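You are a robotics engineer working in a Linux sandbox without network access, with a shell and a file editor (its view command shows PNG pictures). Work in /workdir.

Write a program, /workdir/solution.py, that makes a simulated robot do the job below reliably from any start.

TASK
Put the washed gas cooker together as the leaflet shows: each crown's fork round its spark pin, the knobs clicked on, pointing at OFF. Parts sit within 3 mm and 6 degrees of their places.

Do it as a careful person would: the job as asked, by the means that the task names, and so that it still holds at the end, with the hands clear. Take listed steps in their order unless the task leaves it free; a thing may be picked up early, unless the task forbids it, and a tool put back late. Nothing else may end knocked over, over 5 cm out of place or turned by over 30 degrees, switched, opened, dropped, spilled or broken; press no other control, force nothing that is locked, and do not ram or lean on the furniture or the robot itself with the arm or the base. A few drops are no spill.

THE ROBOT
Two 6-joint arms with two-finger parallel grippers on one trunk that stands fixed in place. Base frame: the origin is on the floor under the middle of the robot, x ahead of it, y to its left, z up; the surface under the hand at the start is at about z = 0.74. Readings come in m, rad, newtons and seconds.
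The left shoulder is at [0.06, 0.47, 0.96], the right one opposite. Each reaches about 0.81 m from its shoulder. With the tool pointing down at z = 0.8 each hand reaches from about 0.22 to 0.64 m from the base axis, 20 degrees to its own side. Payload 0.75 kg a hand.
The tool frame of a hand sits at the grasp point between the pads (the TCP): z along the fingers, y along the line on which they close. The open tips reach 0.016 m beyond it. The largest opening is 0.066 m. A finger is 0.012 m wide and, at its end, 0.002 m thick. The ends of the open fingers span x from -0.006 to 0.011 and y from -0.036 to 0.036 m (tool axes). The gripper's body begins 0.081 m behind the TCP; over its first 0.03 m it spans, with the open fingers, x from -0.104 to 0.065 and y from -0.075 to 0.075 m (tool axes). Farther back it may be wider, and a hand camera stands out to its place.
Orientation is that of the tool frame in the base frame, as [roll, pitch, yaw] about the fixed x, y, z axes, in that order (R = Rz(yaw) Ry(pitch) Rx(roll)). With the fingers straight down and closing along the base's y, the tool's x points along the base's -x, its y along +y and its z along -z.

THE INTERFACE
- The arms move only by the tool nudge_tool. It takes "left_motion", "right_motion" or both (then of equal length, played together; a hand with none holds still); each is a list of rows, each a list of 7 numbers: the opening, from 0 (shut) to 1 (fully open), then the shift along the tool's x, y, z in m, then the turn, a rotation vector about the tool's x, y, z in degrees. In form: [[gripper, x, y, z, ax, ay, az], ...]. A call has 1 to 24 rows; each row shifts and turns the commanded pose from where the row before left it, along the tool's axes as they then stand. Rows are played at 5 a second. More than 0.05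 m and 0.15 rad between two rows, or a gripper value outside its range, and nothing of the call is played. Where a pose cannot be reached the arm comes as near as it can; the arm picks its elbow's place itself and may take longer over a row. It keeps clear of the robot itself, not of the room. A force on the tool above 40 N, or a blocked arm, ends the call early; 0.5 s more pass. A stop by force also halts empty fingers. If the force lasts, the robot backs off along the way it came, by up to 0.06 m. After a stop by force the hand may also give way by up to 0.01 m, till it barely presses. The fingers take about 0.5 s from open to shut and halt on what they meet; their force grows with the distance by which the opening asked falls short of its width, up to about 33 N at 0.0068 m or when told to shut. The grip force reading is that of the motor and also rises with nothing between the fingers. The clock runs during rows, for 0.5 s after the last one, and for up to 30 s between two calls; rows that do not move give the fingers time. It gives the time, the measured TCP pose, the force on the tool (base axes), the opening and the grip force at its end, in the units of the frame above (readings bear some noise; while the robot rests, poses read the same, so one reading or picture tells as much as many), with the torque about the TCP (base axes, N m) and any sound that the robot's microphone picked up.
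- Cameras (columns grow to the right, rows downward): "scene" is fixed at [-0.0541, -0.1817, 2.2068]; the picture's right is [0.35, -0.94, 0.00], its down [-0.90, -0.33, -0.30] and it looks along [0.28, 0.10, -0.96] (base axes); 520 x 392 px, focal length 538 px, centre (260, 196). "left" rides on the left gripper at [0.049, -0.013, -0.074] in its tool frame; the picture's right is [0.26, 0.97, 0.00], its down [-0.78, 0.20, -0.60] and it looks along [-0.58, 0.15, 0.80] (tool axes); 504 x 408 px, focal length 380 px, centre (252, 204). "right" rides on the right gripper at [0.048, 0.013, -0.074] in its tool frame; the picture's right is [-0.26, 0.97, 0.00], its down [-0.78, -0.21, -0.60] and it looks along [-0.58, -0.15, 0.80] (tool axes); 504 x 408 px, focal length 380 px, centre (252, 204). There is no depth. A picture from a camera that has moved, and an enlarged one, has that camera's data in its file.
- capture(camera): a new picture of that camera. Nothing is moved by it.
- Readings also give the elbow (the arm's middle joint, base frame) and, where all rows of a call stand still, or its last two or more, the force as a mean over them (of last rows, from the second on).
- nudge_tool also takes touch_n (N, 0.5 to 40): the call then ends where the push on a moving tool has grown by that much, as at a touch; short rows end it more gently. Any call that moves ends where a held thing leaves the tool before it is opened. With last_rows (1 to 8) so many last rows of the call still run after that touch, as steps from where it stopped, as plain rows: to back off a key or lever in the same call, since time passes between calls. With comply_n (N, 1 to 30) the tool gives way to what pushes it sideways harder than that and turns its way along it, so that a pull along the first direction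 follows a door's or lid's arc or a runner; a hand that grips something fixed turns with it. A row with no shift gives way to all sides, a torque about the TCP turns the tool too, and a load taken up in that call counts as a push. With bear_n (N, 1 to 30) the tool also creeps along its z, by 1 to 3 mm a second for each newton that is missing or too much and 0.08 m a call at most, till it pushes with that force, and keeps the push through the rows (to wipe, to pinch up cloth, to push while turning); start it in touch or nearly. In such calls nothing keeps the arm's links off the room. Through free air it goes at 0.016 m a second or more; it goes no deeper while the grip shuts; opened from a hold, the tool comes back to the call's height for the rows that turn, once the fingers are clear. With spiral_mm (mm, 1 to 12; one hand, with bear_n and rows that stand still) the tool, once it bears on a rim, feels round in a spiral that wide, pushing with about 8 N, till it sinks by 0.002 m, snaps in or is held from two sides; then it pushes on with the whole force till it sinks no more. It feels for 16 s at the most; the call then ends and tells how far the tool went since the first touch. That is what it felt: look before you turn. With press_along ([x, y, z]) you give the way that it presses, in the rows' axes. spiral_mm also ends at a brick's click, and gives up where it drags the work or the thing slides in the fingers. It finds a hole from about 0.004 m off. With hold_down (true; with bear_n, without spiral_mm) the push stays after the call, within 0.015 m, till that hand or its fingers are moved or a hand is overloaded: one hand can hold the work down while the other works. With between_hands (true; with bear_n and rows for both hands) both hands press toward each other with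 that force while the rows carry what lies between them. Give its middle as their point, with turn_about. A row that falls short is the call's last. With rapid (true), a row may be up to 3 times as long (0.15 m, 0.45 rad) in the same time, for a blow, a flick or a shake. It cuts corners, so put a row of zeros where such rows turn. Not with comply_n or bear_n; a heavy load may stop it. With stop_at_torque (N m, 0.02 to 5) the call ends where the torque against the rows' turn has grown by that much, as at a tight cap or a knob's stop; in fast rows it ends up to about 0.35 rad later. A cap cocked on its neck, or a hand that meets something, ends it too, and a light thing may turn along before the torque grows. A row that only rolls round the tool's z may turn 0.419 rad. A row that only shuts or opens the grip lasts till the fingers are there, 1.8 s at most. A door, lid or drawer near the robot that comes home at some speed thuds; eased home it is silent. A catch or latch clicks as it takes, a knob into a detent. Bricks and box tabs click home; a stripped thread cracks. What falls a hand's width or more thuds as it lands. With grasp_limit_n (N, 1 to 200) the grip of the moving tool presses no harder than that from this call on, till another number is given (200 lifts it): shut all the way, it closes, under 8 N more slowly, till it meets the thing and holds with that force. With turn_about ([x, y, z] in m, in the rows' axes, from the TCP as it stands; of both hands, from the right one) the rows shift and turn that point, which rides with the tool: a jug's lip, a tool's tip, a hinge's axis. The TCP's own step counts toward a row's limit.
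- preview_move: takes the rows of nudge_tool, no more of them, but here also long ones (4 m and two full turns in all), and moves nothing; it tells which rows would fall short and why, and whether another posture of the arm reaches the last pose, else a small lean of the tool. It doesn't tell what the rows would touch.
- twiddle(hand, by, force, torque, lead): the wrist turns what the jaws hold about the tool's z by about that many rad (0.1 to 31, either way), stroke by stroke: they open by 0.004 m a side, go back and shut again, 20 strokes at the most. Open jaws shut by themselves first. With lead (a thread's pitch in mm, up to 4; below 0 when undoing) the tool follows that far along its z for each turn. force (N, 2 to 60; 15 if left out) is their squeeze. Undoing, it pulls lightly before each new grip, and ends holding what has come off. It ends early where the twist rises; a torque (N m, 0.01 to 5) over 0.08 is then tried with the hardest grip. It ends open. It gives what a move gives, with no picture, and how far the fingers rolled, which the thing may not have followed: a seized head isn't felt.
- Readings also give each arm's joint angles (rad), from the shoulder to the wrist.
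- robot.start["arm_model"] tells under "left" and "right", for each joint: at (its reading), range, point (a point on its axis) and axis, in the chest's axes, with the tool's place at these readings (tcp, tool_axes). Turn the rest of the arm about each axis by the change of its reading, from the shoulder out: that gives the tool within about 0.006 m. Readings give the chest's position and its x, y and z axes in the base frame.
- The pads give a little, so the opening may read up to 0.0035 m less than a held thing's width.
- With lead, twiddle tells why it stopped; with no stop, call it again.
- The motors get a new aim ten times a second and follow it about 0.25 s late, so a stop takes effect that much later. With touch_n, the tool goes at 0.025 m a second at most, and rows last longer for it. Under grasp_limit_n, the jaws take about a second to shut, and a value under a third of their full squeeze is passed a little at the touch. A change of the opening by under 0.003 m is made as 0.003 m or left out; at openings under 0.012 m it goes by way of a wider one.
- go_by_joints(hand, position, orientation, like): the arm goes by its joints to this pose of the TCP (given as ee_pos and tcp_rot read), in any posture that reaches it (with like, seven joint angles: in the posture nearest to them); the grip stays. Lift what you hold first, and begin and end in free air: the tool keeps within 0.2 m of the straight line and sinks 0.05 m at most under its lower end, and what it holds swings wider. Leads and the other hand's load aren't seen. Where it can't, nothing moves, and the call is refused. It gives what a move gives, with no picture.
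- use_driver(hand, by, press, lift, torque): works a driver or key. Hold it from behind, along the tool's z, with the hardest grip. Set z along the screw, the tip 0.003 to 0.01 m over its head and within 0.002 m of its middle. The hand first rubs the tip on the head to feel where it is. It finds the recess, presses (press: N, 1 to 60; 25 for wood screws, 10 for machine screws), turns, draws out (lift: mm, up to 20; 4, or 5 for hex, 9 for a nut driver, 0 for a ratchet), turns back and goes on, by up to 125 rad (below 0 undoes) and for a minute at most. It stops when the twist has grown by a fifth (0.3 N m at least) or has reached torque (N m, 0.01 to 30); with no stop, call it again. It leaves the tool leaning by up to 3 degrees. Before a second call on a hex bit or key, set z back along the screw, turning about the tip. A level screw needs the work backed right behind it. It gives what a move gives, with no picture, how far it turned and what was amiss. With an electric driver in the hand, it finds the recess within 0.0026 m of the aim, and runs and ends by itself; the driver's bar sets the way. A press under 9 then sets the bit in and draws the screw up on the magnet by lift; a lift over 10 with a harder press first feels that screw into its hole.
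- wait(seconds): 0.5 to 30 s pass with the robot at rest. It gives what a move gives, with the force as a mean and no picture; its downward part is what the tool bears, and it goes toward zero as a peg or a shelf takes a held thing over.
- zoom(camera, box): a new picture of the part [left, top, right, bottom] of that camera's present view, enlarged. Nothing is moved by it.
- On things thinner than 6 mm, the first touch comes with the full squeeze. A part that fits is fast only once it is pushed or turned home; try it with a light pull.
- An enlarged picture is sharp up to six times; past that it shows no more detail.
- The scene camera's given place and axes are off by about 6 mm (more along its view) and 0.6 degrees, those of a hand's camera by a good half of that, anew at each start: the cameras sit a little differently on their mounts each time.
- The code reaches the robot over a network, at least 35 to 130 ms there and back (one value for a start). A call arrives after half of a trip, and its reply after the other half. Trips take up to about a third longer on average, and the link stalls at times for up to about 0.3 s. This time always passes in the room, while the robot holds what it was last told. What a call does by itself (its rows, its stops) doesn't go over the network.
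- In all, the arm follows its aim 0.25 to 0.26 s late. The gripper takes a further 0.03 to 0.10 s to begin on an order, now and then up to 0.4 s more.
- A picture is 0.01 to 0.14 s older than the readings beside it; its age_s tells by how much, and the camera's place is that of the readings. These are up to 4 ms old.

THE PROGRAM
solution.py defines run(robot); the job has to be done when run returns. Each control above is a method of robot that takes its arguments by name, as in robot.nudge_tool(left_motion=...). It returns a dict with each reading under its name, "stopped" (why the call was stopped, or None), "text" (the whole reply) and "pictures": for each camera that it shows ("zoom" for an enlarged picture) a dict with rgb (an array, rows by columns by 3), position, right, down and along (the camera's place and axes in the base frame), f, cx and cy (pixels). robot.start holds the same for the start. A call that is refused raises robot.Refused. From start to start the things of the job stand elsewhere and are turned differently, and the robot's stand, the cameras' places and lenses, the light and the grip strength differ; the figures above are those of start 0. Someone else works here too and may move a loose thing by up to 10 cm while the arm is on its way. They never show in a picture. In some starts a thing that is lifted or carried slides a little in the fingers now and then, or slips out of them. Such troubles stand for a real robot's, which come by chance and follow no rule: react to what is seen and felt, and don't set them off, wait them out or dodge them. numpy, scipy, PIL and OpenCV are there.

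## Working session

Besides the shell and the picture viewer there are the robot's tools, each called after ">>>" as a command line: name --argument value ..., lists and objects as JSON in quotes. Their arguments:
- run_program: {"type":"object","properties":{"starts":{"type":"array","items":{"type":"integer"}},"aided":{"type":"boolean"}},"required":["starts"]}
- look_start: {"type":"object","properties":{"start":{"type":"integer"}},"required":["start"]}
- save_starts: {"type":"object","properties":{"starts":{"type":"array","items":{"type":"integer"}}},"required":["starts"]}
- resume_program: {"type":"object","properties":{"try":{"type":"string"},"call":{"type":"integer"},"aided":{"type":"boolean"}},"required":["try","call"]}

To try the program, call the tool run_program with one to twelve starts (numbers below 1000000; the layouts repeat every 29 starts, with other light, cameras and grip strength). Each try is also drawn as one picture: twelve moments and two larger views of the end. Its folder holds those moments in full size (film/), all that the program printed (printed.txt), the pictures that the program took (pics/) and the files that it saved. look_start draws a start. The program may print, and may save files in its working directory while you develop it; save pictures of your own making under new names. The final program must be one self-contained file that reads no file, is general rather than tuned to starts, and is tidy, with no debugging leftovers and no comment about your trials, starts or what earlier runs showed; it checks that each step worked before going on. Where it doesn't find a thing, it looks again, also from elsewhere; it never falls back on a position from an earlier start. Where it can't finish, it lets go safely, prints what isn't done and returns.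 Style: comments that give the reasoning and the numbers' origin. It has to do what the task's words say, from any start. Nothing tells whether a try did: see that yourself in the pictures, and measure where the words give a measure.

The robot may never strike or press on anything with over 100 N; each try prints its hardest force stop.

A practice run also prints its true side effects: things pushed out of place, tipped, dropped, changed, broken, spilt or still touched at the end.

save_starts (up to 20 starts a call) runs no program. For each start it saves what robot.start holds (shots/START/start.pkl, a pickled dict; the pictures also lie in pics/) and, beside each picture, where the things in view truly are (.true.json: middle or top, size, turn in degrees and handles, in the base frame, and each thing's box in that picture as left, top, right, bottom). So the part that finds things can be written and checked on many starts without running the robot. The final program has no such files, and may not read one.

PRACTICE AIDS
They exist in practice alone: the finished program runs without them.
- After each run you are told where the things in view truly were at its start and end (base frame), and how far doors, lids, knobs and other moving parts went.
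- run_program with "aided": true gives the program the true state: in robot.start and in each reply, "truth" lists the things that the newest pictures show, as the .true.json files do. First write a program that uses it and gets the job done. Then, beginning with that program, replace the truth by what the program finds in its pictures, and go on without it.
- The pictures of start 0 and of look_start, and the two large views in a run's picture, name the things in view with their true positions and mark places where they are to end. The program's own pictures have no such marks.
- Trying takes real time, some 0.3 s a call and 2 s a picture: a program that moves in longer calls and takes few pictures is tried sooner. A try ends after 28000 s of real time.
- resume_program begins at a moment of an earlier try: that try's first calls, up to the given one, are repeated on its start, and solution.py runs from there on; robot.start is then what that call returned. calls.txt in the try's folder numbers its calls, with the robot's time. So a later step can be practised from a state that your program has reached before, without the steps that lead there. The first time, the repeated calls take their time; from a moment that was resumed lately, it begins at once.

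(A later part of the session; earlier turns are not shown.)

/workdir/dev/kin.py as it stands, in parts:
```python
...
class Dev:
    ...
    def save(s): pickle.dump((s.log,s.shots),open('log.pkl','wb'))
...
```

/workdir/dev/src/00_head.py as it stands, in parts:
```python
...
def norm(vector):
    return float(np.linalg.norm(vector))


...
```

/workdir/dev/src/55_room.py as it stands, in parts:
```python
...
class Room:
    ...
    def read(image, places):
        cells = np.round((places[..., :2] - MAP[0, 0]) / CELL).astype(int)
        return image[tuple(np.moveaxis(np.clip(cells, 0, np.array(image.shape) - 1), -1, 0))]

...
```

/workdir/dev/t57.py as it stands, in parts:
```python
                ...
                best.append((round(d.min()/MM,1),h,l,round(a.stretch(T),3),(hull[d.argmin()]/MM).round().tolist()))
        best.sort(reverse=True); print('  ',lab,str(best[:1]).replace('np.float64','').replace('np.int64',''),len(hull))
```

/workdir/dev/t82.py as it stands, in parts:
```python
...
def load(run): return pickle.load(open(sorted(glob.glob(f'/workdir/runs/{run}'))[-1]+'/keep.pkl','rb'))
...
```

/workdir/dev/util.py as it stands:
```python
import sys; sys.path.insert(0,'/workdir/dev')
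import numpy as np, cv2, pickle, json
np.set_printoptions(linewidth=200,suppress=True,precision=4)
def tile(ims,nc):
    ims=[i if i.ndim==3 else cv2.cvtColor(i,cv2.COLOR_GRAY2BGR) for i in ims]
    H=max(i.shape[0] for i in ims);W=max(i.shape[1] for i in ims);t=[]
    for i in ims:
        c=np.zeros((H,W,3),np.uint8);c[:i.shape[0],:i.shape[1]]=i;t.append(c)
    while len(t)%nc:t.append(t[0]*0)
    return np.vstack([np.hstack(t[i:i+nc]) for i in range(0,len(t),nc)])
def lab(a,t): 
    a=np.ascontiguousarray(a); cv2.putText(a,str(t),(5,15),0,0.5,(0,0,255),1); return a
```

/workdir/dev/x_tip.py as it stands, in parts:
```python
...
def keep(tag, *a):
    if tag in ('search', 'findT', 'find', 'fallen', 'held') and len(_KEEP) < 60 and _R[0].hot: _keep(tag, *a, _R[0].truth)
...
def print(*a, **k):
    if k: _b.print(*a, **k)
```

```bash
cd /workdir/runs; for s in 10 15 11; do echo "== $s"; grep -a "^DROP\|^FAILED\|^TROUBLE\|fallen\|^knob\|^small\|STOP" 044_start$s/log.txt | grep -v dropped | cut -c1-130; done
```

```text
== 10
small crown left relay cost 3.3 lean 15 grip 0 t=42 
small crown left relay cost 3.1 lean 15 grip 0 t=122 
DROP small crown at [327.  16. 830.] -> ([0.346, 0.026, 0.808], 0)
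small crown right final cost 0.4 lean 5 grip 0 t=102 
DROP small crown at [377. -17. 845.] -> ([0.375, 0.004, 0.814], 33)
small crown left final cost 2.0 lean 15 grip 1 t=189 
  [22/c137] fallen small crown share 0.28 hits 114 [  1.5  14.2  -7.2  -5.9   8.9 -93.3]
TROUBLE small crown it is not where it was
small crown left final cost 0.8 lean 15 grip 0 t=256 
  [25/c149] fallen small crown share 0.20 hits 51 [ 14.2  15.2  12.5 -25.1   0.2 -26. ]
TROUBLE small crown it is not where it was
small crown left final cost 0.9 lean 15 grip 0 t=287 
  [28/c183] fallen small crown share 0.31 hits 134 [ 16.1  22.4 -15.9   1.7  -0.2 -56.3]
TROUBLE small crown it is not where it was
small crown left final cost 2.6 lean 15 grip 1 t=326 
  [31/c196] fallen small crown share 0.28 hits 122 [ 11.7  23.6 -18.1   2.3   0.5 -45.3]
TROUBLE small crown it is not where it was
FAILED small crown
knob right final cost 0.2 lean 0 grip 0 t=337 
DROP knob at [ 349. -326.  824.] -> ([0.341, -0.312, 0.753], 128)
  [34/c254] fallen knob share 0.51 hits 87 [-11.2   4.1   3.   -2.3  51.5 124.3]
knob right relay cost 7.5 lean 48 grip 1 t=407 
  [36/c256] fallen knob share 0.34 hits 55 [ -0.4   5.5   5.8  20.8  -6.1 163.7]
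knob right relay cost 0.9 lean 0 grip 9 t=417 
  [38/c258] fallen knob share 0.36 hits 64 [  1.6   0.9   1.9 -37.9  16.1  -9.2]
TROUBLE knob it is not where it was
TROUBLE knob no grasp reaches it
knob right final cost 0.2 lean 0 grip 0 t=471 
DROP knob at [ 403. -331.  813.] -> ([0.397, -0.331, 0.753], 128)
knob right final cost 0.6 lean 0 grip 0 t=519 
  [44/c351] fallen knob share 0.39 hits 47 [  -3.1   -1.7    7.6  -45.8   43.1 -117.8]
TROUBLE knob it is not where it was
  [45/c360] fallen knob share 0.56 hits 99 [   4.7   -7.    13.8  106.5  -62.3 -101. ]
knob right relay cost 0.0 lean 0 grip 6 t=547 
  [47/c362] fallen knob share 0.40 hits 62 [ -22.1    7.7   15.1  -80.    76.4 -103.2]
knob right relay cost 0.0 lean 0 grip 9 t=568 
  [49/c364] fallen knob share 0.42 hits 75 [  0.8  -0.1  20.9  -6.3 -89.  -19.5]
TROUBLE knob it is not where it was
knob right final cost 0.3 lean 0 grip 0 t=612 
DROP knob at [ 445. -337.  804.] -> ([0.397, -0.331, 0.753], 128)
knob right final cost 0.9 lean 10 grip 0 t=662 
  [54/c447] fallen knob share 0.38 hits 42 [ -1.9   3.4  14.1  55.1 -59.4 -22.9]
TROUBLE knob it is not where it was
knob right final cost 1.8 lean 10 grip 0 t=688 
  [57/c458] fallen knob share 0.52 hits 51 [ -8.3  -3.6  33.1 105.6  86.4 107.2]
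TROUBLE knob it is not where it was
knob right final cost 0.7 lean 5 grip 0 t=718 
  [60/c496] fallen knob share 0.30 hits 41 [  2.1  -3.8  -0.3   3.6  -1.9 -19.3]
TROUBLE knob it is not where it was
knob right final cost 1.1 lean 0 grip 0 t=744 
  [63/c507] fallen knob share 0.41 hits 57 [  -6.    -6.7   18.9 -108.6   40.7  -77.2]
TROUBLE knob it is not where it was
knob right final cost 2.1 lean 15 grip 0 t=771 
  [66/c545] fallen knob share 0.30 hits 34 [ -1.8   3.1  17.6 104.7  77.9 109. ]
TROUBLE knob it is not where it was
knob right final cost 2.2 lean 15 grip 0 t=796 
  [69/c556] fallen knob share 0.44 hits 55 [  -7.4   -5.4    4.5 -114.8  -45.8 -115. ]
TROUBLE knob it is not where it was
knob right final cost 2.9 lean 10 grip 0 t=826 
  [72/c594] fallen knob share 0.60 hits 67 [  5.1  10.7  -0.2 -37.2 -88.7  92.6]
knob right relay cost 0.1 lean 0 grip 9 t=832 
  [74/c597] fallen knob share 0.38 hits 68 [ -11.3   -4.9   -6.3    1.2   44.6 -100.2]
TROUBLE knob it is not where it was
knob right final cost 0.6 lean 5 grip 0 t=889 
  [77/c609] fallen knob share 0.48 hits 71 [ 6.9 -2.5 37.9 14.6 -5.8 83.9]
TROUBLE knob it is not where it was
FAILED knob
FAILED knob
FAILED knob
== 15
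small crown left relay cost 5.0 lean 25 grip 0 t=43 
DROP small crown at [295. -49. 829.] -> ([0.305, -0.033, 0.808], 0)
small crown right final cost 0.2 lean 0 grip 0 t=175 
DROP small crown at [352. -43. 832.] -> ([0.352, -0.037, 0.815], 2)
small crown right final cost 1.2 lean 5 grip 0 t=217 
DROP small crown at [363. -43. 841.] -> ([0.36, -0.04, 0.815], 3)
small crown right final cost 0.2 lean 5 grip 0 t=255 
knob right final cost 0.1 lean 0 grip 0 t=300 
DROP knob at [ 322. -276.  826.] -> ([0.441, -0.33, 0.756], 90)
knob right relay cost 2.6 lean 0 grip 0 t=343 
  [37/c239] fallen knob share 0.51 hits 85 [   2.9   -6.1   18.9    1.     5.8 -105.1]
knob right relay cost 2.5 lean 0 grip 0 t=353 
  [39/c241] fallen knob share 0.51 hits 89 [  -5.4    0.2   19.2    4.8    1.7 -159.3]
knob right relay cost 2.6 lean 0 grip 0 t=367 
  [41/c243] fallen knob share 0.48 hits 83 [ -2.2   4.4  18.2   0.7  -3.5 -45.6]
TROUBLE knob the fingers did not close on it
knob right relay cost 2.6 lean 0 grip 0 t=405 
  [44/c260] fallen knob share 0.50 hits 73 [ 7.1 -3.1 19.8  2.   4.7 17.4]
knob right relay cost 2.9 lean 0 grip 0 t=414 
  [46/c262] fallen knob share 0.52 hits 89 [   1.8    2.6   18.8   -6.    -0.3 -136.1]
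knob right relay cost 2.5 lean 0 grip 0 t=428 
  [48/c265] fallen knob share 0.50 hits 85 [-9.4 -2.1 19.5 -0.2 -3.5 -2.3]
knob right relay cost 2.8 lean 0 grip 0 t=445 
  [50/c267] fallen knob share 0.53 hits 79 [   8.7    0.8   19.    -4.9    1.2 -129.3]
knob right relay cost 2.7 lean 0 grip 0 t=460 
  [52/c270] fallen knob share 0.45 hits 76 [-9.1  0.1 18.   1.9 -3.3 -1.3]
TROUBLE knob it is not where it was
knob right final cost 0.3 lean 0 grip 0 t=488 
DROP knob at [ 514. -223.  808.] -> ([0.53, -0.238, 0.753], 0)
knob right final cost 0.2 lean 0 grip 0 t=533 
DROP knob at [ 523. -227.  801.] -> ([0.532, -0.234, 0.753], 0)
knob right final cost 0.2 lean 0 grip 0 t=581 
DROP knob at [ 517. -209.  812.] -> ([0.54, -0.224, 0.753], 0)
knob right final cost 0.2 lean 0 grip 0 t=620 
knob right final cost 0.1 lean 0 grip 0 t=673 
DROP knob at [ 458. -371.  802.] -> ([0.447, -0.372, 0.756], 90)
  [72/c493] fallen knob share 0.87 hits 154 [ -0.8  -1.6  18.7 -16.4 -87.8 -24.9]
knob right relay cost 0.0 lean 0 grip 9 t=720 
  [75/c513] fallen knob share 0.00 hits 0 [ 19.1  10.3  18.6 -11.  -10.5  32.8]
TROUBLE knob it is not where it was
  [76/c521] fallen knob share 0.58 hits 47 [-58.   32.2  27.3  63.   69.8 -16.3]
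knob right relay cost 8.5 lean 48 grip 1 t=800 
  [78/c523] fallen knob share 0.45 hits 81 [13.5 -5.3 15.8 40.3 29.  -1.7]
TROUBLE knob it is not where it was
knob right final cost 0.5 lean 0 grip 0 t=835 
  [81/c559] fallen knob share 0.49 hits 70 [ 5.9 -0.5 18.2  3.   4.9 28.1]
knob right final cost 1.7 lean 0 grip 0 t=841 
  [83/c561] fallen knob share 0.48 hits 82 [ -7.    1.   19.4   0.4  -3.1 -28.7]
knob right final cost 0.7 lean 0 grip 0 t=849 
  [85/c564] fallen knob share 0.51 hits 86 [   7.7    1.6   19.6   -3.6   -1.  -121.3]
knob right final cost 1.0 lean 0 grip 0 t=860 
  [87/c567] fallen knob share 0.49 hits 83 [-6.9 -3.7 20.1 -0.1 -3.9  4.3]
knob right final cost 0.6 lean 0 grip 0 t=869 
  [89/c569] fallen knob share 0.53 hits 92 [   7.2    2.3   19.5   -3.2    0.1 -135.2]
knob right final cost 1.5 lean 0 grip 0 t=878 
  [91/c572] fallen knob share 0.47 hits 80 [ -7.6  -1.5  19.    0.9  -3.  -18.6]
TROUBLE knob the fingers did not close on it
knob right final cost 0.5 lean 0 grip 0 t=915 
  [94/c593] fallen knob share 0.51 hits 77 [ 3.8 -1.2 22.2 20.9 11.5 60.2]
knob right final cost 1.4 lean 0 grip 0 t=921 
  [96/c595] fallen knob share 0.53 hits 75 [ 1.1  1.8 19.3 -0.1  8.9 49.5]
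knob right final cost 2.3 lean 0 grip 0 t=927 
  [98/c598] fallen knob share 0.49 hits 83 [ -7.6  -2.1  19.9  -4.8  -0.4 168.7]
knob right final cost 0.6 lean 0 grip 0 t=936 
  [100/c600] fallen knob share 0.50 hits 71 [   7.1    0.5   19.1   -6.8    0.4 -136.9]
knob right final cost 2.5 lean 0 grip 0 t=945 
  [102/c603] fallen knob share 0.49 hits 83 [ -7.6   0.4  18.1  -0.7  -3.9 -26.5]
knob right final cost 0.7 lean 0 grip 0 t=955 
  [104/c606] fallen knob share 0.49 hits 72 [  8.1   0.4  19.9   1.9   4.3 102.4]
TROUBLE knob the fingers did not close on it
knob right relay cost 3.1 lean 5 grip 1 t=1000 
  [107/c651] fallen knob share 0.54 hits 54 [-15.7   3.6   7.7  38.9  82.7  34.8]
TROUBLE knob it is not where it was
FAILED knob
FAILED knob
== 11
small crown left relay cost 4.2 lean 25 grip 0 t=44 
DROP small crown at [307. -35. 819.] -> ([0.326, -0.024, 0.808], 0)
small crown right final cost 0.1 lean 0 grip 0 t=178 
small crown right final cost 0.2 lean 0 grip 0 t=184 
DROP small crown at [369. -71. 843.] -> ([0.353, -0.042, 0.809], 33)
small crown right final cost 1.9 lean 10 grip 0 t=222 
  [22/c131] fallen small crown share 0.27 hits 104 [ 12.   20.5 -16.6  13.5  -8.   -5.4]
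TROUBLE small crown it is not where it was
small crown right final cost 1.9 lean 15 grip 0 t=248 
  [25/c141] fallen small crown share 0.33 hits 131 [ 12.1  10.7  -9.9   6.2  -9.2 -10.6]
TROUBLE small crown it is not where it was
small crown right final cost 0.1 lean 0 grip 0 t=268 
  [28/c151] fallen small crown share 0.59 hits 226 [  4.1  -8.8   4.7 -35.   -5.9  69. ]
small crown right final cost 0.8 lean 15 grip 0 t=276 
knob right final cost 0.1 lean 0 grip 0 t=322 
DROP knob at [ 327. -277.  838.] -> ([0.335, -0.302, 0.811], 0)
knob right final cost 0.2 lean 5 grip 0 t=359 
DROP knob at [ 340. -207.  869.] -> ([0.353, -0.209, 0.811], 0)
knob right final cost 0.2 lean 5 grip 0 t=398 
DROP knob at [ 305. -126.  868.] -> ([0.309, -0.145, 0.811], 0)
knob right final cost 0.2 lean 5 grip 0 t=436 
knob right final cost 0.1 lean 0 grip 0 t=490 
DROP knob at [ 531. -395.  809.] -> ([0.57, -0.414, 0.753], 0)
knob right final cost 0.1 lean 0 grip 0 t=525 
DROP knob at [ 533. -406.  808.] -> ([0.554, -0.415, 0.753], 0)
knob right final cost 0.1 lean 0 grip 0 t=573 
DROP knob at [ 555. -411.  799.] -> ([0.514, -0.408, 0.753], 0)
knob right final cost 0.2 lean 0 grip 0 t=616 
knob right final cost 0.1 lean 0 grip 0 t=678 
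DROP knob at [ 528. -500.  807.] -> None
knob right final cost 0.2 lean 0 grip 0 t=730 
  [77/c498] fallen knob share 0.42 hits 67 [ -1.7   2.3  13.   -0.6   4.7 134.1]
TROUBLE knob it is not where it was
knob right final cost 0.4 lean 0 grip 0 t=759 
  [80/c510] fallen knob share 0.35 hits 58 [  -5.5   -1.    13.4    6.5    3.5 -147.6]
TROUBLE knob it is not where it was
knob right final cost 1.1 lean 0 grip 0 t=795 
  [83/c547] fallen knob share 0.41 hits 66 [ -2.3   1.7  13.   -1.    4.9 137. ]
TROUBLE knob it is not where it was
knob right final cost 1.4 lean 0 grip 0 t=825 
  [86/c559] fallen knob share 0.42 hits 73 [  -4.3   -0.5   13.7    4.3   -2.4 -148.7]
TROUBLE knob the fingers did not close on it
FAILED knob
```

```bash
cd /workdir/dev; cat ov.py | head -20; python - <<'EOF'
import cv2,numpy as np
L=[(10,22),(10,25),(10,28),(10,31),(11,22),(11,25),(11,28),(11,77),(15,37),(15,39),(15,72),(15,78),(10,34),(10,36),(10,45),(10,47)]
ims=[cv2.resize(cv2.imread(f'/workdir/runs/044_start{s}/o{n:03d}.jpg'),None,fx=.75,fy=.75,interpolation=cv2.INTER_AREA) for s,n in L]
cv2.imwrite('a.png',np.vstack([np.hstack(ims[i:i+4]) for i in range(0,16,4)]))
EOF
```

```text
import sys,cv2,glob; sys.path.insert(0,'/workdir/dev')
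from util import *
d=sorted(glob.glob('/workdir/runs/'+sys.argv[1]+'*'))[-1]; ids=[]
for a in sys.argv[3:]:
    ids+=list(range(int(a.split('-')[0]),int(a.split('-')[-1])+1))
cv2.imwrite('/workdir/dev/a.png',tile([cv2.imread(f'{d}/o{i:03d}.jpg') for i in ids],int(sys.argv[2])))
```

View /workdir/dev/a.png

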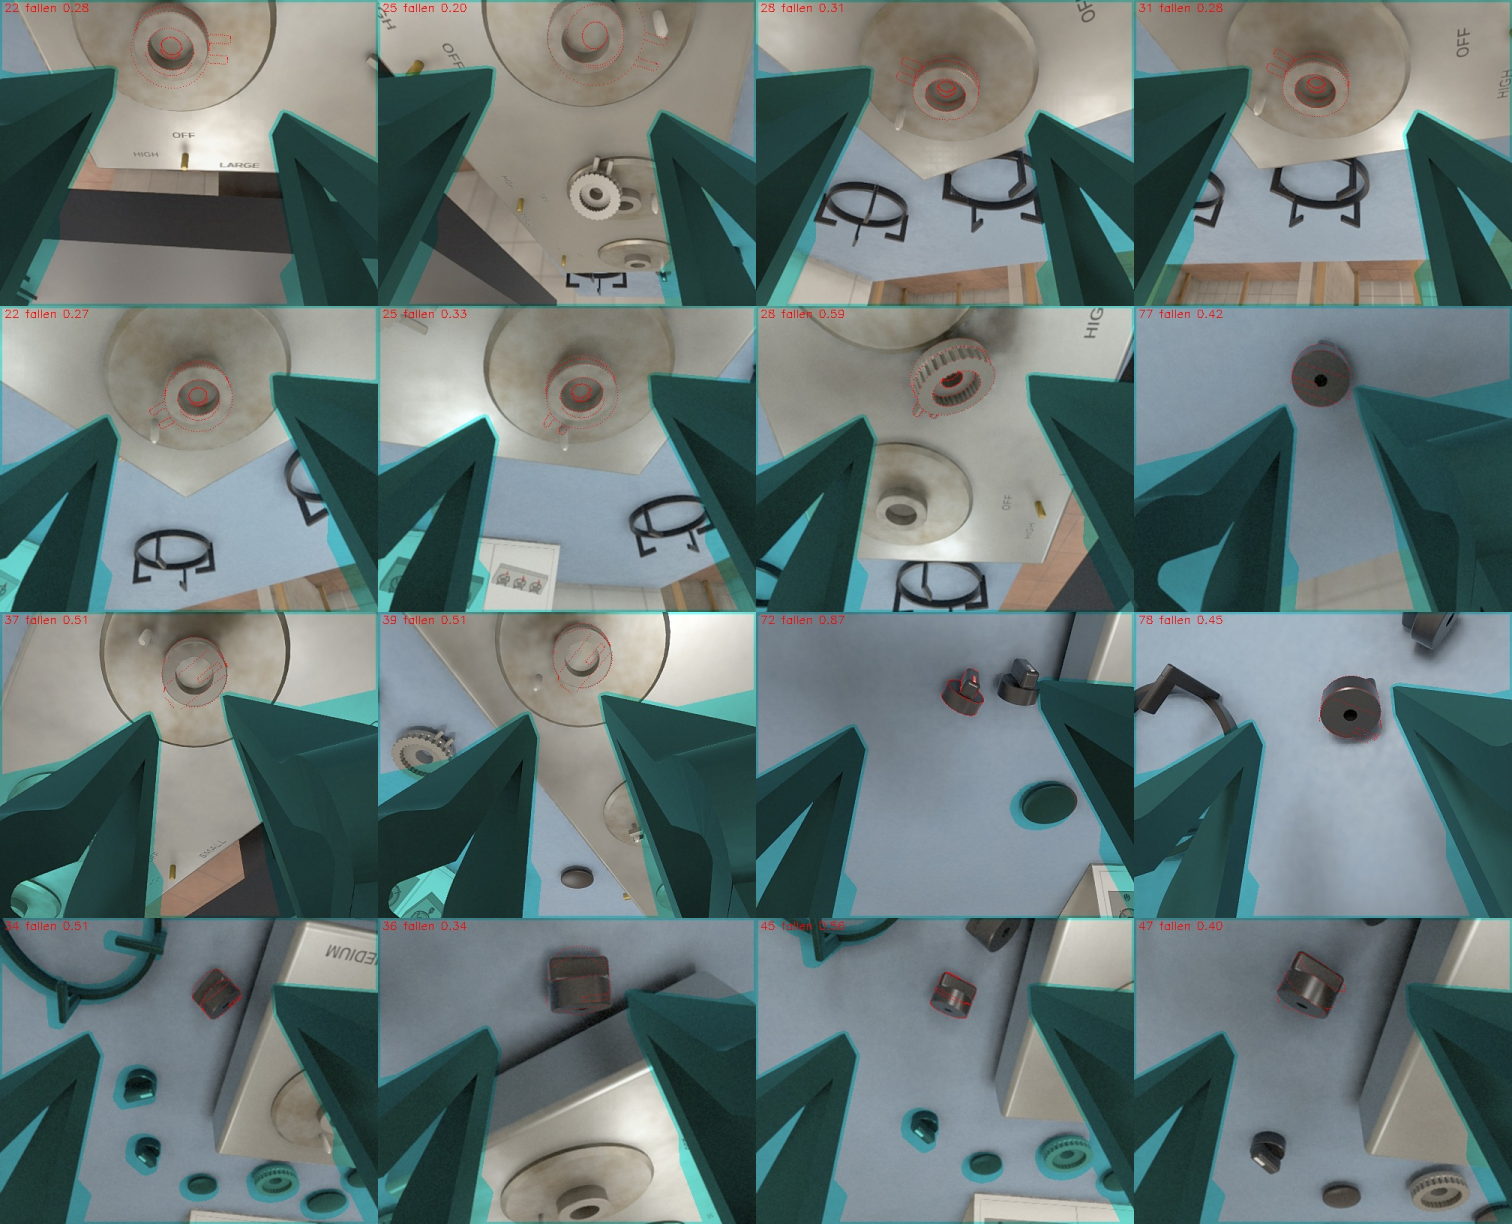

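```bash
cd /workdir/runs; for s in 2 12 16; do echo "== $s"; grep -a "^DROP small\|^FAILED\|^TROUBLE small\|fallen small\|STOP" 044_start$s/log.txt | grep -v dropped | cut -c1-170; done; echo; grep -a -A400 "^DROP small.*33)" 044_start1[01]/log.txt | grep -a "seen small\|find small\|findT small\|blob.*swn\|held small\|width\|check small" | cut -c1-170 | head -50
```

```text
== 2
TROUBLE small crown it is not where it was
   STOP 73 stopped in row 1 (left hand): the force on the tool passed its limit at 40 N (the readings are from after the stop); the commanded pose is now the measured one
TROUBLE small crown the left arm stopped: stopped in row 1 (left hand): the force on the tool passed its limit at 40 N (the readings are from after the stop); the command
   STOP 92 stopped in row 1 (left hand): the force on the tool passed its limit at 40 N (the readings are from after the stop); the commanded pose is now the measured one
TROUBLE small crown the left arm stopped: stopped in row 1 (left hand): the force on the tool passed its limit at 40 N (the readings are from after the stop); the command
   STOP 111 stopped in row 1 (left hand): the force on the tool passed its limit at 40 N (the readings are from after the stop); the commanded pose is now the measured on
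TROUBLE small crown the left arm stopped: stopped in row 1 (left hand): the force on the tool passed its limit at 40 N (the readings are from after the stop); the command
FAILED small crown
== 12
DROP small crown at [359. -50. 850.] -> ([0.451, -0.04, 0.75], 180)
FAILED small crown
FAILED knob
== 16
DROP small crown at [433.  76. 848.] -> ([0.45, 0.097, 0.808], 0)
DROP small crown at [417.  66. 850.] -> ([0.434, 0.079, 0.814], 32)
  [19/c117] fallen small crown share 0.67 hits 232 [ 10.3   6.7   9.2 -17.6  28.3 -16.4]
  [33/c164] fallen small crown share 0.51 hits 204 [ 0.2  0.7  6.6  0.5 -0.5 28.4]
FAILED knob

044_start10/log.txt-  [20/c133] seen small crown share 0.46 hits 134 [  -4.8   -6.8    6.1   -9.7    1.  -150.4]
044_start10/log.txt-  [21/c137] findT small crown share 0.20 hits 86 [-11.2  -6.9  -4.8  -0.3  -1.   73.5]
044_start10/log.txt-  [23/c145] seen small crown share 0.45 hits 148 [ -8.2  -9.8   8.5  -5.3   6.5 -67.6]
044_start10/log.txt-  [24/c149] find small crown share 0.18 hits 61 [ -11.3   17.7    1.4    4.7   10.9 -171. ]
044_start10/log.txt-  [26/c179] seen small crown share 0.47 hits 130 [-8.8 -8.4  8.   4.4  7.1 92.8]
044_start10/log.txt-  [27/c183] findT small crown share 0.24 hits 97 [10.3 -5.5 -5.8 -1.3  2.5  9.6]
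044_start10/log.txt-  [29/c191] seen small crown share 0.46 hits 133 [-4.7 -8.5  3.6 -1.5  6.5 90. ]
044_start10/log.txt-  [30/c196] findT small crown share 0.21 hits 84 [ 5.1  0.3  1.9  4.8 -0.9  7. ]
044_start10/log.txt-  width 10.9 11.4
044_start10/log.txt-  width 10.9 11.4
044_start10/log.txt-  width 10.9 11.4
044_start11/log.txt-  [20/c129] seen small crown share 0.43 hits 128 [ -3.3  -5.    3.3  -5.9   1.7 -59.8]
044_start11/log.txt-  [21/c131] findT small crown share 0.28 hits 119 [  -9.6   16.8  -13.7    2.2    8.2 -112. ]
044_start11/log.txt-  [23/c139] seen small crown share 0.44 hits 130 [-5.4 -3.1  1.2 -4.2  3.4 -2.5]
044_start11/log.txt-  [24/c141] find small crown share 0.19 hits 78 [-1.2  2.7  4.3  5.1 -4.1 -4.6]
044_start11/log.txt-  [26/c148] seen small crown share 0.44 hits 172 [-2.2 -1.6  0.1  0.  -0.  68.3]
044_start11/log.txt-  [27/c151] find small crown share 0.25 hits 101 [-2.   2.9  0.  -0.5  0.2 -4.2]
044_start11/log.txt-  [29/c153] findT small crown share 0.61 hits 247 [ 0.5 -0.2 -0.2  0.4 -0.6 -0.2]
044_start11/log.txt-  width 40.6 42.0
044_start11/log.txt-  [30/c163] held small crown share 0.53 hits 176 [ 0.8  0.6  0.8  0.1 -1.2  1.3]
044_start11/log.txt-  [31/c165] held small crown share 0.56 hits 184 [ 0.   0.1 -0.   0.1  0.1  0.3]
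044_start11/log.txt-  [33/c170] held small crown share 0.50 hits 164 [-0.1  0.1 -0.1  0.   0.6  0.2]
044_start11/log.txt-  [35/c182] check small crown share 0.55 hits 223 [ 1.9  0.5 -3.   1.5 -3.5 -0.2]
044_start11/log.txt-  [37/c184] check small crown share 0.59 hits 238 [ 2.2  1.1 -4.9  2.  -1.1 -0.5]
044_start11/log.txt-  width 10.9 11.4
044_start11/log.txt-  width 10.9 11.4
044_start11/log.txt-  width 10.9 11.4
044_start11/log.txt-  width 10.9 11.4
044_start11/log.txt-  width 10.9 11.4
044_start11/log.txt-  width 10.9 11.4
044_start11/log.txt-  width 10.9 11.4
044_start11/log.txt-  width 10.9 11.4
044_start11/log.txt-  width 10.9 11.4
044_start11/log.txt-  width 0.0 11.4
```

```bash
cd /workdir/runs; grep -a -v "^    de \|rakes" 044_start2/log.txt | sed -n '18,90p' | cut -c1-190; grep -a -B12 "STOP 73" 044_start2/log.txt | cut -c1-150
```

```text
  [7/c45] seen medium crown share 0.54 hits 220 [-3.8 -0.1  0.2  0.  -0.1 33.7]
  blob [ 526. -476.] [('lown', 0.09, -112), ('knob', 0.67, 58)]
  [8/c46] seen knob share 0.67 hits 121 [ 0.1 -2.9  0.2  0.  -0.  29. ]
  blob [ 622. -120.] [('lown', 0.47, 47), ('knob', 0.23, -24)]
  [9/c47] seen large crown share 0.47 hits 192 [ -0.8   2.1   0.2   0.   -0.1 -32.1]
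  blob [ 382. -292.] [('knob', 0.89, 96)]
  [10/c48] seen knob share 0.89 hits 158 [  0.8  -1.8   0.1  -0.   -0.  150.9]
  blob [614. 388.] [('port', 0.37, 11)]
  [11/c49] seen pot support share 0.37 hits 172 [ 0.4 -0.2  0.5  0.1  0.1 40.7]
  blob [334. 372.] [('port', 0.38, 15)]
  [12/c50] seen pot support share 0.38 hits 171 [ 1.4  0.2  1.   0.2 -0.2 66.4]
  blob [ 326. -440.] [('port', 0.53, 63)]
  [13/c51] seen pot support share 0.53 hits 185 [ 0.5 -1.8  0.7 -0.1 -0.3 50.2]
small crown left final cost 1.2 lean 15 grip 0 t=42 
  [14/c55] find small crown share 0.00 hits 0 [ 21.1  -2.5  -0.   -0.    0.1 -84. ]
TROUBLE small crown it is not where it was
  opened [ 0.3 -0.1 -0.1]
  blob [690. 308.] [('sown', 0.55, 83)]
  [15/c63] seen small crown share 0.55 hits 230 [-0.8 -0.9  0.2  0.  -0.1 71.5]
small crown left relay cost 8.2 lean 25 grip 2 t=132 
  [16/c67] find small crown share 0.64 hits 266 [-7.5  5.3  1.2 -0.  -0.   2.3]
  anew left True cost 5.6 lean 20 [ 6.5 -6.4  2.5 12.5  4.9 30.2]
small crown left final cost 5.6 lean 20 grip 1 t=146 
  [17/c69] find small crown share 0.64 hits 275 [-0.2  0.   0.2  0.1  0.1 -1.7]
   STOP 73 stopped in row 1 (left hand): the force on the tool passed its limit at 40 N (the readings are from after the stop); the commanded pose is now the measured one 155.3
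TROUBLE small crown the left arm stopped: stopped in row 1 (left hand): the force on the tool passed its limit at 40 N (the readings are from after the stop); the commanded pose is now the m
  opened [-1.1  0.7 -4. ]
  blob [682.7 300.2] [('sown', 0.62, 113)]
  [18/c84] seen small crown share 0.62 hits 259 [ 2.2  0.6 -3.3 -0.6 -1.5 70.3]
small crown left relay cost 8.3 lean 25 grip 2 t=179 
  [19/c86] find small crown share 0.65 hits 270 [-0.   2.8  4.7  1.2  0.7  3.5]
  anew left True cost 6.7 lean 20 [ 3.6  1.2  0.2 12.   4.9 29.1]
small crown left final cost 6.7 lean 20 grip 1 t=187 
  [20/c88] find small crown share 0.63 hits 272 [-0.   0.4  0.2 -0.   0.1 -1.8]
   STOP 92 stopped in row 1 (left hand): the force on the tool passed its limit at 40 N (the readings are from after the stop); the commanded pose is now the measured one 196.4
TROUBLE small crown the left arm stopped: stopped in row 1 (left hand): the force on the tool passed its limit at 40 N (the readings are from after the stop); the commanded pose is now the m
  opened [-1.8  0.7 -7.4]
  blob [690. 308.] [('sown', 0.55, 84)]
  [21/c101] seen small crown share 0.55 hits 230 [-0.8 -0.9  0.2  0.  -0.1 71.5]
small crown left relay cost 8.5 lean 25 grip 2 t=212 
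  [22/c105] find small crown share 0.67 hits 282 [-7.5  5.2  1.4 -0.1  0.   2.3]
  anew left True cost 7.6 lean 20 [ 6.4 -6.4  2.4 12.5  4.9 30.3]
small crown left final cost 7.6 lean 20 grip 1 t=226 
  [23/c107] find small crown share 0.64 hits 277 [-0.   0.2 -0.   0.2  0.1 -1.6]
   STOP 111 stopped in row 1 (left hand): the force on the tool passed its limit at 40 N (the readings are from after the stop); the commanded pose is now the measured one 235.4
TROUBLE small crown the left arm stopped: stopped in row 1 (left hand): the force on the tool passed its limit at 40 N (the readings are from after the stop); the commanded pose is now the m
  opened [-0.1 -0.  -0.2]
  blob [683.1 300.9] [('sown', 0.63, 116)]
  [24/c122] seen small crown share 0.63 hits 264 [ 0.   0.1 -0.8 -0.1 -0.3 69.4]
small crown left relay cost 8.6 lean 20 grip 2 t=259 
  [25/c124] find small crown share 0.65 hits 269 [ 0.1  1.3  2.2  0.1 -0.   2.7]
  anew left False cost 9.0 lean 20 [ 0.5  0.  -2.5  0.8 -0.   2.1]
  at grasp [-0.8 -0.8  0.4  0.3  1.1 -0.1] tip [ 0.1 -1.  -0.2] [-12.9   4.8   3.3]
  width 40.2 42.0
  [26/c135] held small crown share 0.55 hits 210 [ 0.   0.6  0.9 -0.4  0.4  1.4]
  detour 96 11.3 9.2
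TROUBLE small crown dropped
FAILED small crown
  opened [-0.4 -0.5  0. ]
knob right relay cost 2.6 lean 0 grip 0 t=102 
  [27/c147] find knob share 0.73 hits 131 [ 3.  -2.5  0.3 -0.3  0.1 -0.2]
  anew right False cost 2.6 lean 0 [ 3.   2.4 -0.3  0.   0.   0.2]
  at grasp [-1.3  1.4 -0.1  1.5  1.   0.2] tip [1.4 0.4 0.2] [1.1 0.8 4.7]
  width 11.1 11.4
  [28/c159] held knob share 0.73 hits 84 [ 0.6 -0.1  0.4 -1.1 -0.8 -1.9]
  detour 138 9.0 4.6
TROUBLE knob dropped
  opened [-0.2  0.3 -0. ]
  blob [502. 144.] [('knob', 0.26, -16)]
  blob [ 290. -168.] [('knob', 0.88, 88)]
  [29/c172] seen knob share 0.88 hits 146 [  -1.2   -1.6    0.1    0.1   -0.  -134.1]
DROP knob at [ 287. -148.  838.] -> None
knob right relay cost 2.5 lean 0 grip 0 t=353 
  [14/c55] find small crown share 0.00 hits 0 [ 21.1  -2.5  -0.   -0.    0.1 -84. ]
TROUBLE small crown it is not where it was
  opened [ 0.3 -0.1 -0.1]
  blob [690. 308.] [('sown', 0.55, 83)]
  [15/c63] seen small crown share 0.55 hits 230 [-0.8 -0.9  0.2  0.  -0.1 71.5]
small crown left relay cost 8.2 lean 25 grip 2 t=132 
  [16/c67] find small crown share 0.64 hits 266 [-7.5  5.3  1.2 -0.  -0.   2.3]
  anew left True cost 5.6 lean 20 [ 6.5 -6.4  2.5 12.5  4.9 30.2]
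small crown left final cost 5.6 lean 20 grip 1 t=146 
  [17/c69] find small crown share 0.64 hits 275 [-0.2  0.   0.2  0.1  0.1 -1.7]
    de [-0.2  0.  20.1] f2 e
    de [ 6.4 -1.5 24.9] f5 
   STOP 73 stopped in row 1 (left hand): the force on the tool passed its limit at 40 N (the readings are from after the stop); the commanded pose is 
```

```bash
cd /workdir/runs; grep -a -B5 "STOP 92\|STOP 111" 044_start2/log.txt | cut -c1-120; sed -n '68,76p' 044_start2/calls.txt | cut -c1-330; cd ../dev; python - <<'EOF'
import cv2,numpy as np
ims=[cv2.imread(f'/workdir/runs/044_start2/o{n:03d}.jpg') for n in (16,17,25)]
cv2.imwrite('a.png',np.hstack(ims))
EOF
```

```text
  anew left True cost 6.7 lean 20 [ 3.6  1.2  0.2 12.   4.9 29.1]
small crown left final cost 6.7 lean 20 grip 1 t=187 
  [20/c88] find small crown share 0.63 hits 272 [-0.   0.4  0.2 -0.   0.1 -1.8]
    de [ 1.1 -0.5 20.9] f2 e
    de [ 2.3 -0.8 16.5] f2 e
   STOP 92 stopped in row 1 (left hand): the force on the tool passed its limit at 40 N (the readings are from after the
--
  anew left True cost 7.6 lean 20 [ 6.4 -6.4  2.4 12.5  4.9 30.3]
small crown left final cost 7.6 lean 20 grip 1 t=226 
  [23/c107] find small crown share 0.64 hits 277 [-0.   0.2 -0.   0.2  0.1 -1.6]
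    de [ 0.6  0.8 20.9] f3 e
    de [ 7.5 -1.7 31.5] f7 
   STOP 111 stopped in row 1 (left hand): the force on the tool passed its limit at 40 N (the readings are from after th
68 150.7 s nudge_tool
69 150.8 s capture
70 152.6 s nudge_tool
71 153.4 s nudge_tool
72 154.2 s nudge_tool
73 155.3 s nudge_tool
74 156.1 s go_by_joints
75 157.0 s go_by_joints
76 158.4 s nudge_tool
```

View /workdir/dev/a.png

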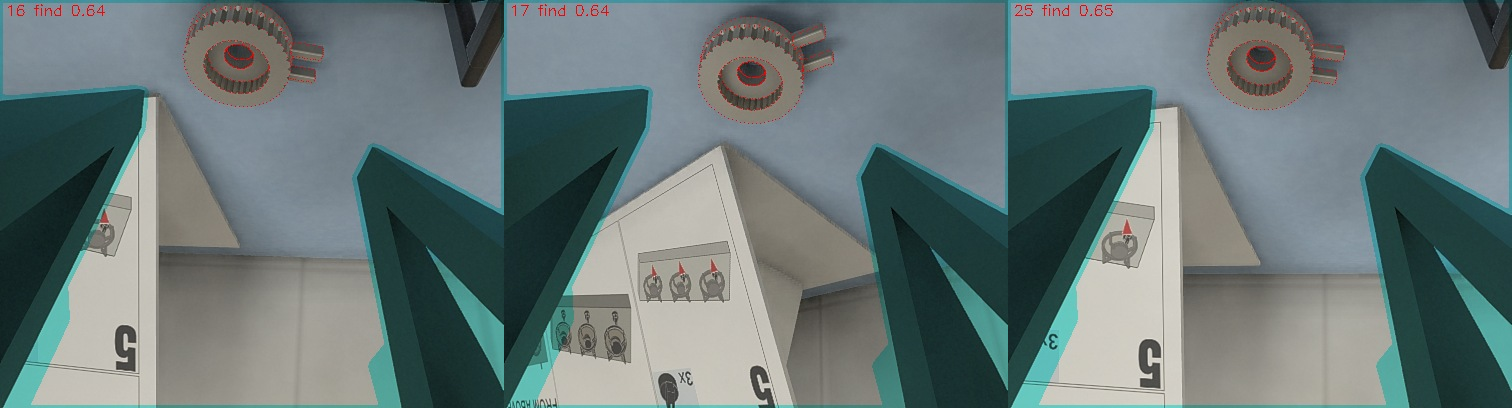

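```bash
cd /workdir; cat > solution.py <<'EOF'
def run(robot):
    s = robot.start
    for k in s:
        if k.startswith('left') or k in ('stopped', 'time'):
            print(k, s[k])
EOF
ls runs/044_start2/pics | head -5; ls runs/044_start2 | grep -v jpg
```

```text
000_left.json
000_left.png
000_right.json
000_right.png
000_scene.json
calls.txt
film
film.png
keep.pkl
log.txt
pics
printed.txt
solution.py
```

>>> resume_program --try "044_start2" --call 72 --aided true

```text
start 2: the program ran to its end; ended at 154 s after 0 calls; force stops 0; side effects: none; picture: runs/045_start2/film.png
truly, at the start (base frame, m): table-top gas cooker middle [0.356, 0.016, 0.781], turned -90.0 degrees; large flame crown middle [0.624, -0.119, 0.75], turned -124.0 degrees; large flame cap middle [0.578, -0.228, 0.746], turned -82.0 degrees; round pot support middle [0.342, 0.37, 0.763], turned -24.0 degrees; small flame crown middle [0.629, 0.24, 0.75], turned -15.0 degrees; small flame cap middle [0.529, -0.067, 0.746], turned 49.0 degrees; round pot support middle [0.616, 0.381, 0.763], turned -50.0 degrees; medium flame crown middle [0.556, 0.153, 0.75], turned -57.0 degrees; medium flame cap middle [0.532, 0.042, 0.746], turned -67.0 degrees; round pot support middle [0.328, -0.436, 0.763], turned -130.0 degrees; gas knob middle [0.385, -0.289, 0.753], turned 61.0 degrees; gas knob middle [0.525, -0.473, 0.753], turned -61.0 degrees; gas knob middle [0.589, -0.314, 0.753], turned 78.0 degrees
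truly, at the end (base frame, m): table-top gas cooker middle [0.356, 0.016, 0.781], turned -90.0 degrees; large flame crown middle [0.624, -0.119, 0.75], turned -124.0 degrees; large flame cap middle [0.578, -0.228, 0.746], turned -82.0 degrees; round pot support middle [0.342, 0.37, 0.763], turned -24.0 degrees; small flame crown middle [0.689, 0.306, 0.75], turned -17.0 degrees; small flame cap middle [0.529, -0.067, 0.746], turned 49.0 degrees; round pot support middle [0.616, 0.381, 0.763], turned -50.0 degrees; medium flame crown middle [0.556, 0.153, 0.75], turned -57.0 degrees; medium flame cap middle [0.532, 0.042, 0.746], turned -67.0 degrees; round pot support middle [0.328, -0.436, 0.763], turned -130.0 degrees; gas knob middle [0.385, -0.289, 0.753], turned 61.0 degrees; gas knob middle [0.525, -0.473, 0.753], turned -61.0 degrees; gas knob middle [0.589, -0.314, 0.753], turned 78.0 degrees; leaflet middle [0.812, 0.042, 0.873], turned -90.0 degrees
stopped None
time 154.2
left_ee_pos [0.6934, 0.2969, 0.7916]
left_tcp_rot [3.098, 0.36, 2.197]
left_contact_force [-11.9, 2.2, 5.8]
left_moment [0.15, 0.32, -0.04]
left_width 0.0599
left_grasp_force 0.1
left_joint angles [0.206, 1.185, 0.0, 0.517, 0.225, 1.15, -0.794]
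left_elbow [0.354, 0.409, 1.0179]
left joints allow a turn about the tool's z of [2.269, -3.84]
```

>>> resume_program --try "044_start2" --call 73 --aided true

```text
start 2: the program ran to its end; ended at 155 s after 0 calls; force stops 1, the hardest at 40 N; side effects: none; picture: runs/046_start2/film.png
truly, at the start (base frame, m): table-top gas cooker middle [0.356, 0.016, 0.781], turned -90.0 degrees; large flame crown middle [0.624, -0.119, 0.75], turned -124.0 degrees; large flame cap middle [0.578, -0.228, 0.746], turned -82.0 degrees; round pot support middle [0.342, 0.37, 0.763], turned -24.0 degrees; small flame crown middle [0.629, 0.24, 0.75], turned -15.0 degrees; small flame cap middle [0.529, -0.067, 0.746], turned 49.0 degrees; round pot support middle [0.616, 0.381, 0.763], turned -50.0 degrees; medium flame crown middle [0.556, 0.153, 0.75], turned -57.0 degrees; medium flame cap middle [0.532, 0.042, 0.746], turned -67.0 degrees; round pot support middle [0.328, -0.436, 0.763], turned -130.0 degrees; gas knob middle [0.385, -0.289, 0.753], turned 61.0 degrees; gas knob middle [0.525, -0.473, 0.753], turned -61.0 degrees; gas knob middle [0.589, -0.314, 0.753], turned 78.0 degrees
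truly, at the end (base frame, m): table-top gas cooker middle [0.356, 0.016, 0.781], turned -90.0 degrees; large flame crown middle [0.624, -0.119, 0.75], turned -124.0 degrees; large flame cap middle [0.578, -0.228, 0.746], turned -82.0 degrees; round pot support middle [0.342, 0.37, 0.763], turned -24.0 degrees; small flame crown middle [0.689, 0.306, 0.75], turned -17.0 degrees; small flame cap middle [0.529, -0.067, 0.746], turned 49.0 degrees; round pot support middle [0.616, 0.381, 0.763], turned -50.0 degrees; medium flame crown middle [0.556, 0.153, 0.75], turned -57.0 degrees; medium flame cap middle [0.532, 0.042, 0.746], turned -67.0 degrees; round pot support middle [0.328, -0.436, 0.763], turned -130.0 degrees; gas knob middle [0.385, -0.289, 0.753], turned 61.0 degrees; gas knob middle [0.525, -0.473, 0.753], turned -61.0 degrees; gas knob middle [0.589, -0.314, 0.753], turned 78.0 degrees; leaflet middle [0.812, 0.042, 0.873], turned -90.0 degrees
stopped stopped in row 1 (left hand): the force on the tool passed its limit at 40 N (the readings are from after the stop); the commanded pose is now the measured one
time 155.3
left_ee_pos [0.6953, 0.2965, 0.7969]
left_tcp_rot [3.091, 0.365, 2.196]
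left_contact_force [6.8, -1.9, 1.2]
left_moment [0.01, 0.16, 0.0]
left_width 0.0599
left_grasp_force 0.1
left_joint angles [0.206, 1.183, 0.0, 0.504, 0.222, 1.155, -0.791]
left_elbow [0.354, 0.409, 1.0179]
left joints allow a turn about the tool's z of [2.269, -3.84]
```

```bash
cd /workdir/dev; cat > t87.py <<'EOF'
from off import *
R=[]
for d in sorted(glob.glob('/workdir/runs/03[789]_start*')+glob.glob('/workdir/runs/040_start*')):
    try: K=pickle.load(open(d+'/keep.pkl','rb'))
    except Exception as e: continue
    for tag,a in K:
        if tag=='lag': R.append((a[2][2],a[1][2],norm(a[3][:2]),a[5],a[2][1]))
    log=open(d+'/log.txt',errors='ignore').read()
    if 'force on' in log: print(d,[(round(a[2][2],2),round(a[1][2],2),a[3]) for tag,a in K if tag=='lag' and a[5]])
    del K
R=np.array(R,float); np.save('lagR.npy',R)
for lo,hi in zip([.2,.45,.5,.55,.6,.65,.7,.8,.9,1.1],[.45,.5,.55,.6,.65,.7,.8,.9,1.1,3]):
    m=(R[:,0]>=lo)&(R[:,0]<hi); b=lo-.197; st=np.sqrt(.0936+.09+2*.306*.3*np.cos(b))
    if m.any(): print(lo,round(st,3),m.sum(),np.percentile(R[m,2],[50,90,99,100]).round(1),int(R[m,3].sum()))
EOF
python t87.py | sed 's/np.float64//g'
```

```text
/workdir/runs/038_start59 [((1.75), (1.74), array([-0.6, -1.4, -1.4])), ((1.38), (1.41), array([1.2, 3.1, 1.5]))]
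/workdir/runs/038_start68 [((0.51), (0.53), array([-18.7, -15.9,   1.6]))]
0.2 0.606 2 [20.5 20.9 20.9 21. ] 0
0.45 0.601 7 [24.3 26.  26.5 26.6] 0
0.5 0.599 71 [ 9.7 24.4 33.6 34.2] 1
0.55 0.597 75 [17.7 26.9 28.9 29.2] 0
0.6 0.594 97 [12.5 25.6 27.2 27.6] 1
0.65 0.59 321 [ 7.1 24.5 27.7 29.6] 1
0.7 0.587 1131 [13.7 24.8 27.5 29.8] 1
0.8 0.579 1320 [11.4 22.9 25.3 27.7] 1
0.9 0.569 3215 [ 7.5 20.1 23.  27. ] 3
1.1 0.545 16320 [ 5.6 13.8 18.2 31. ] 6
```

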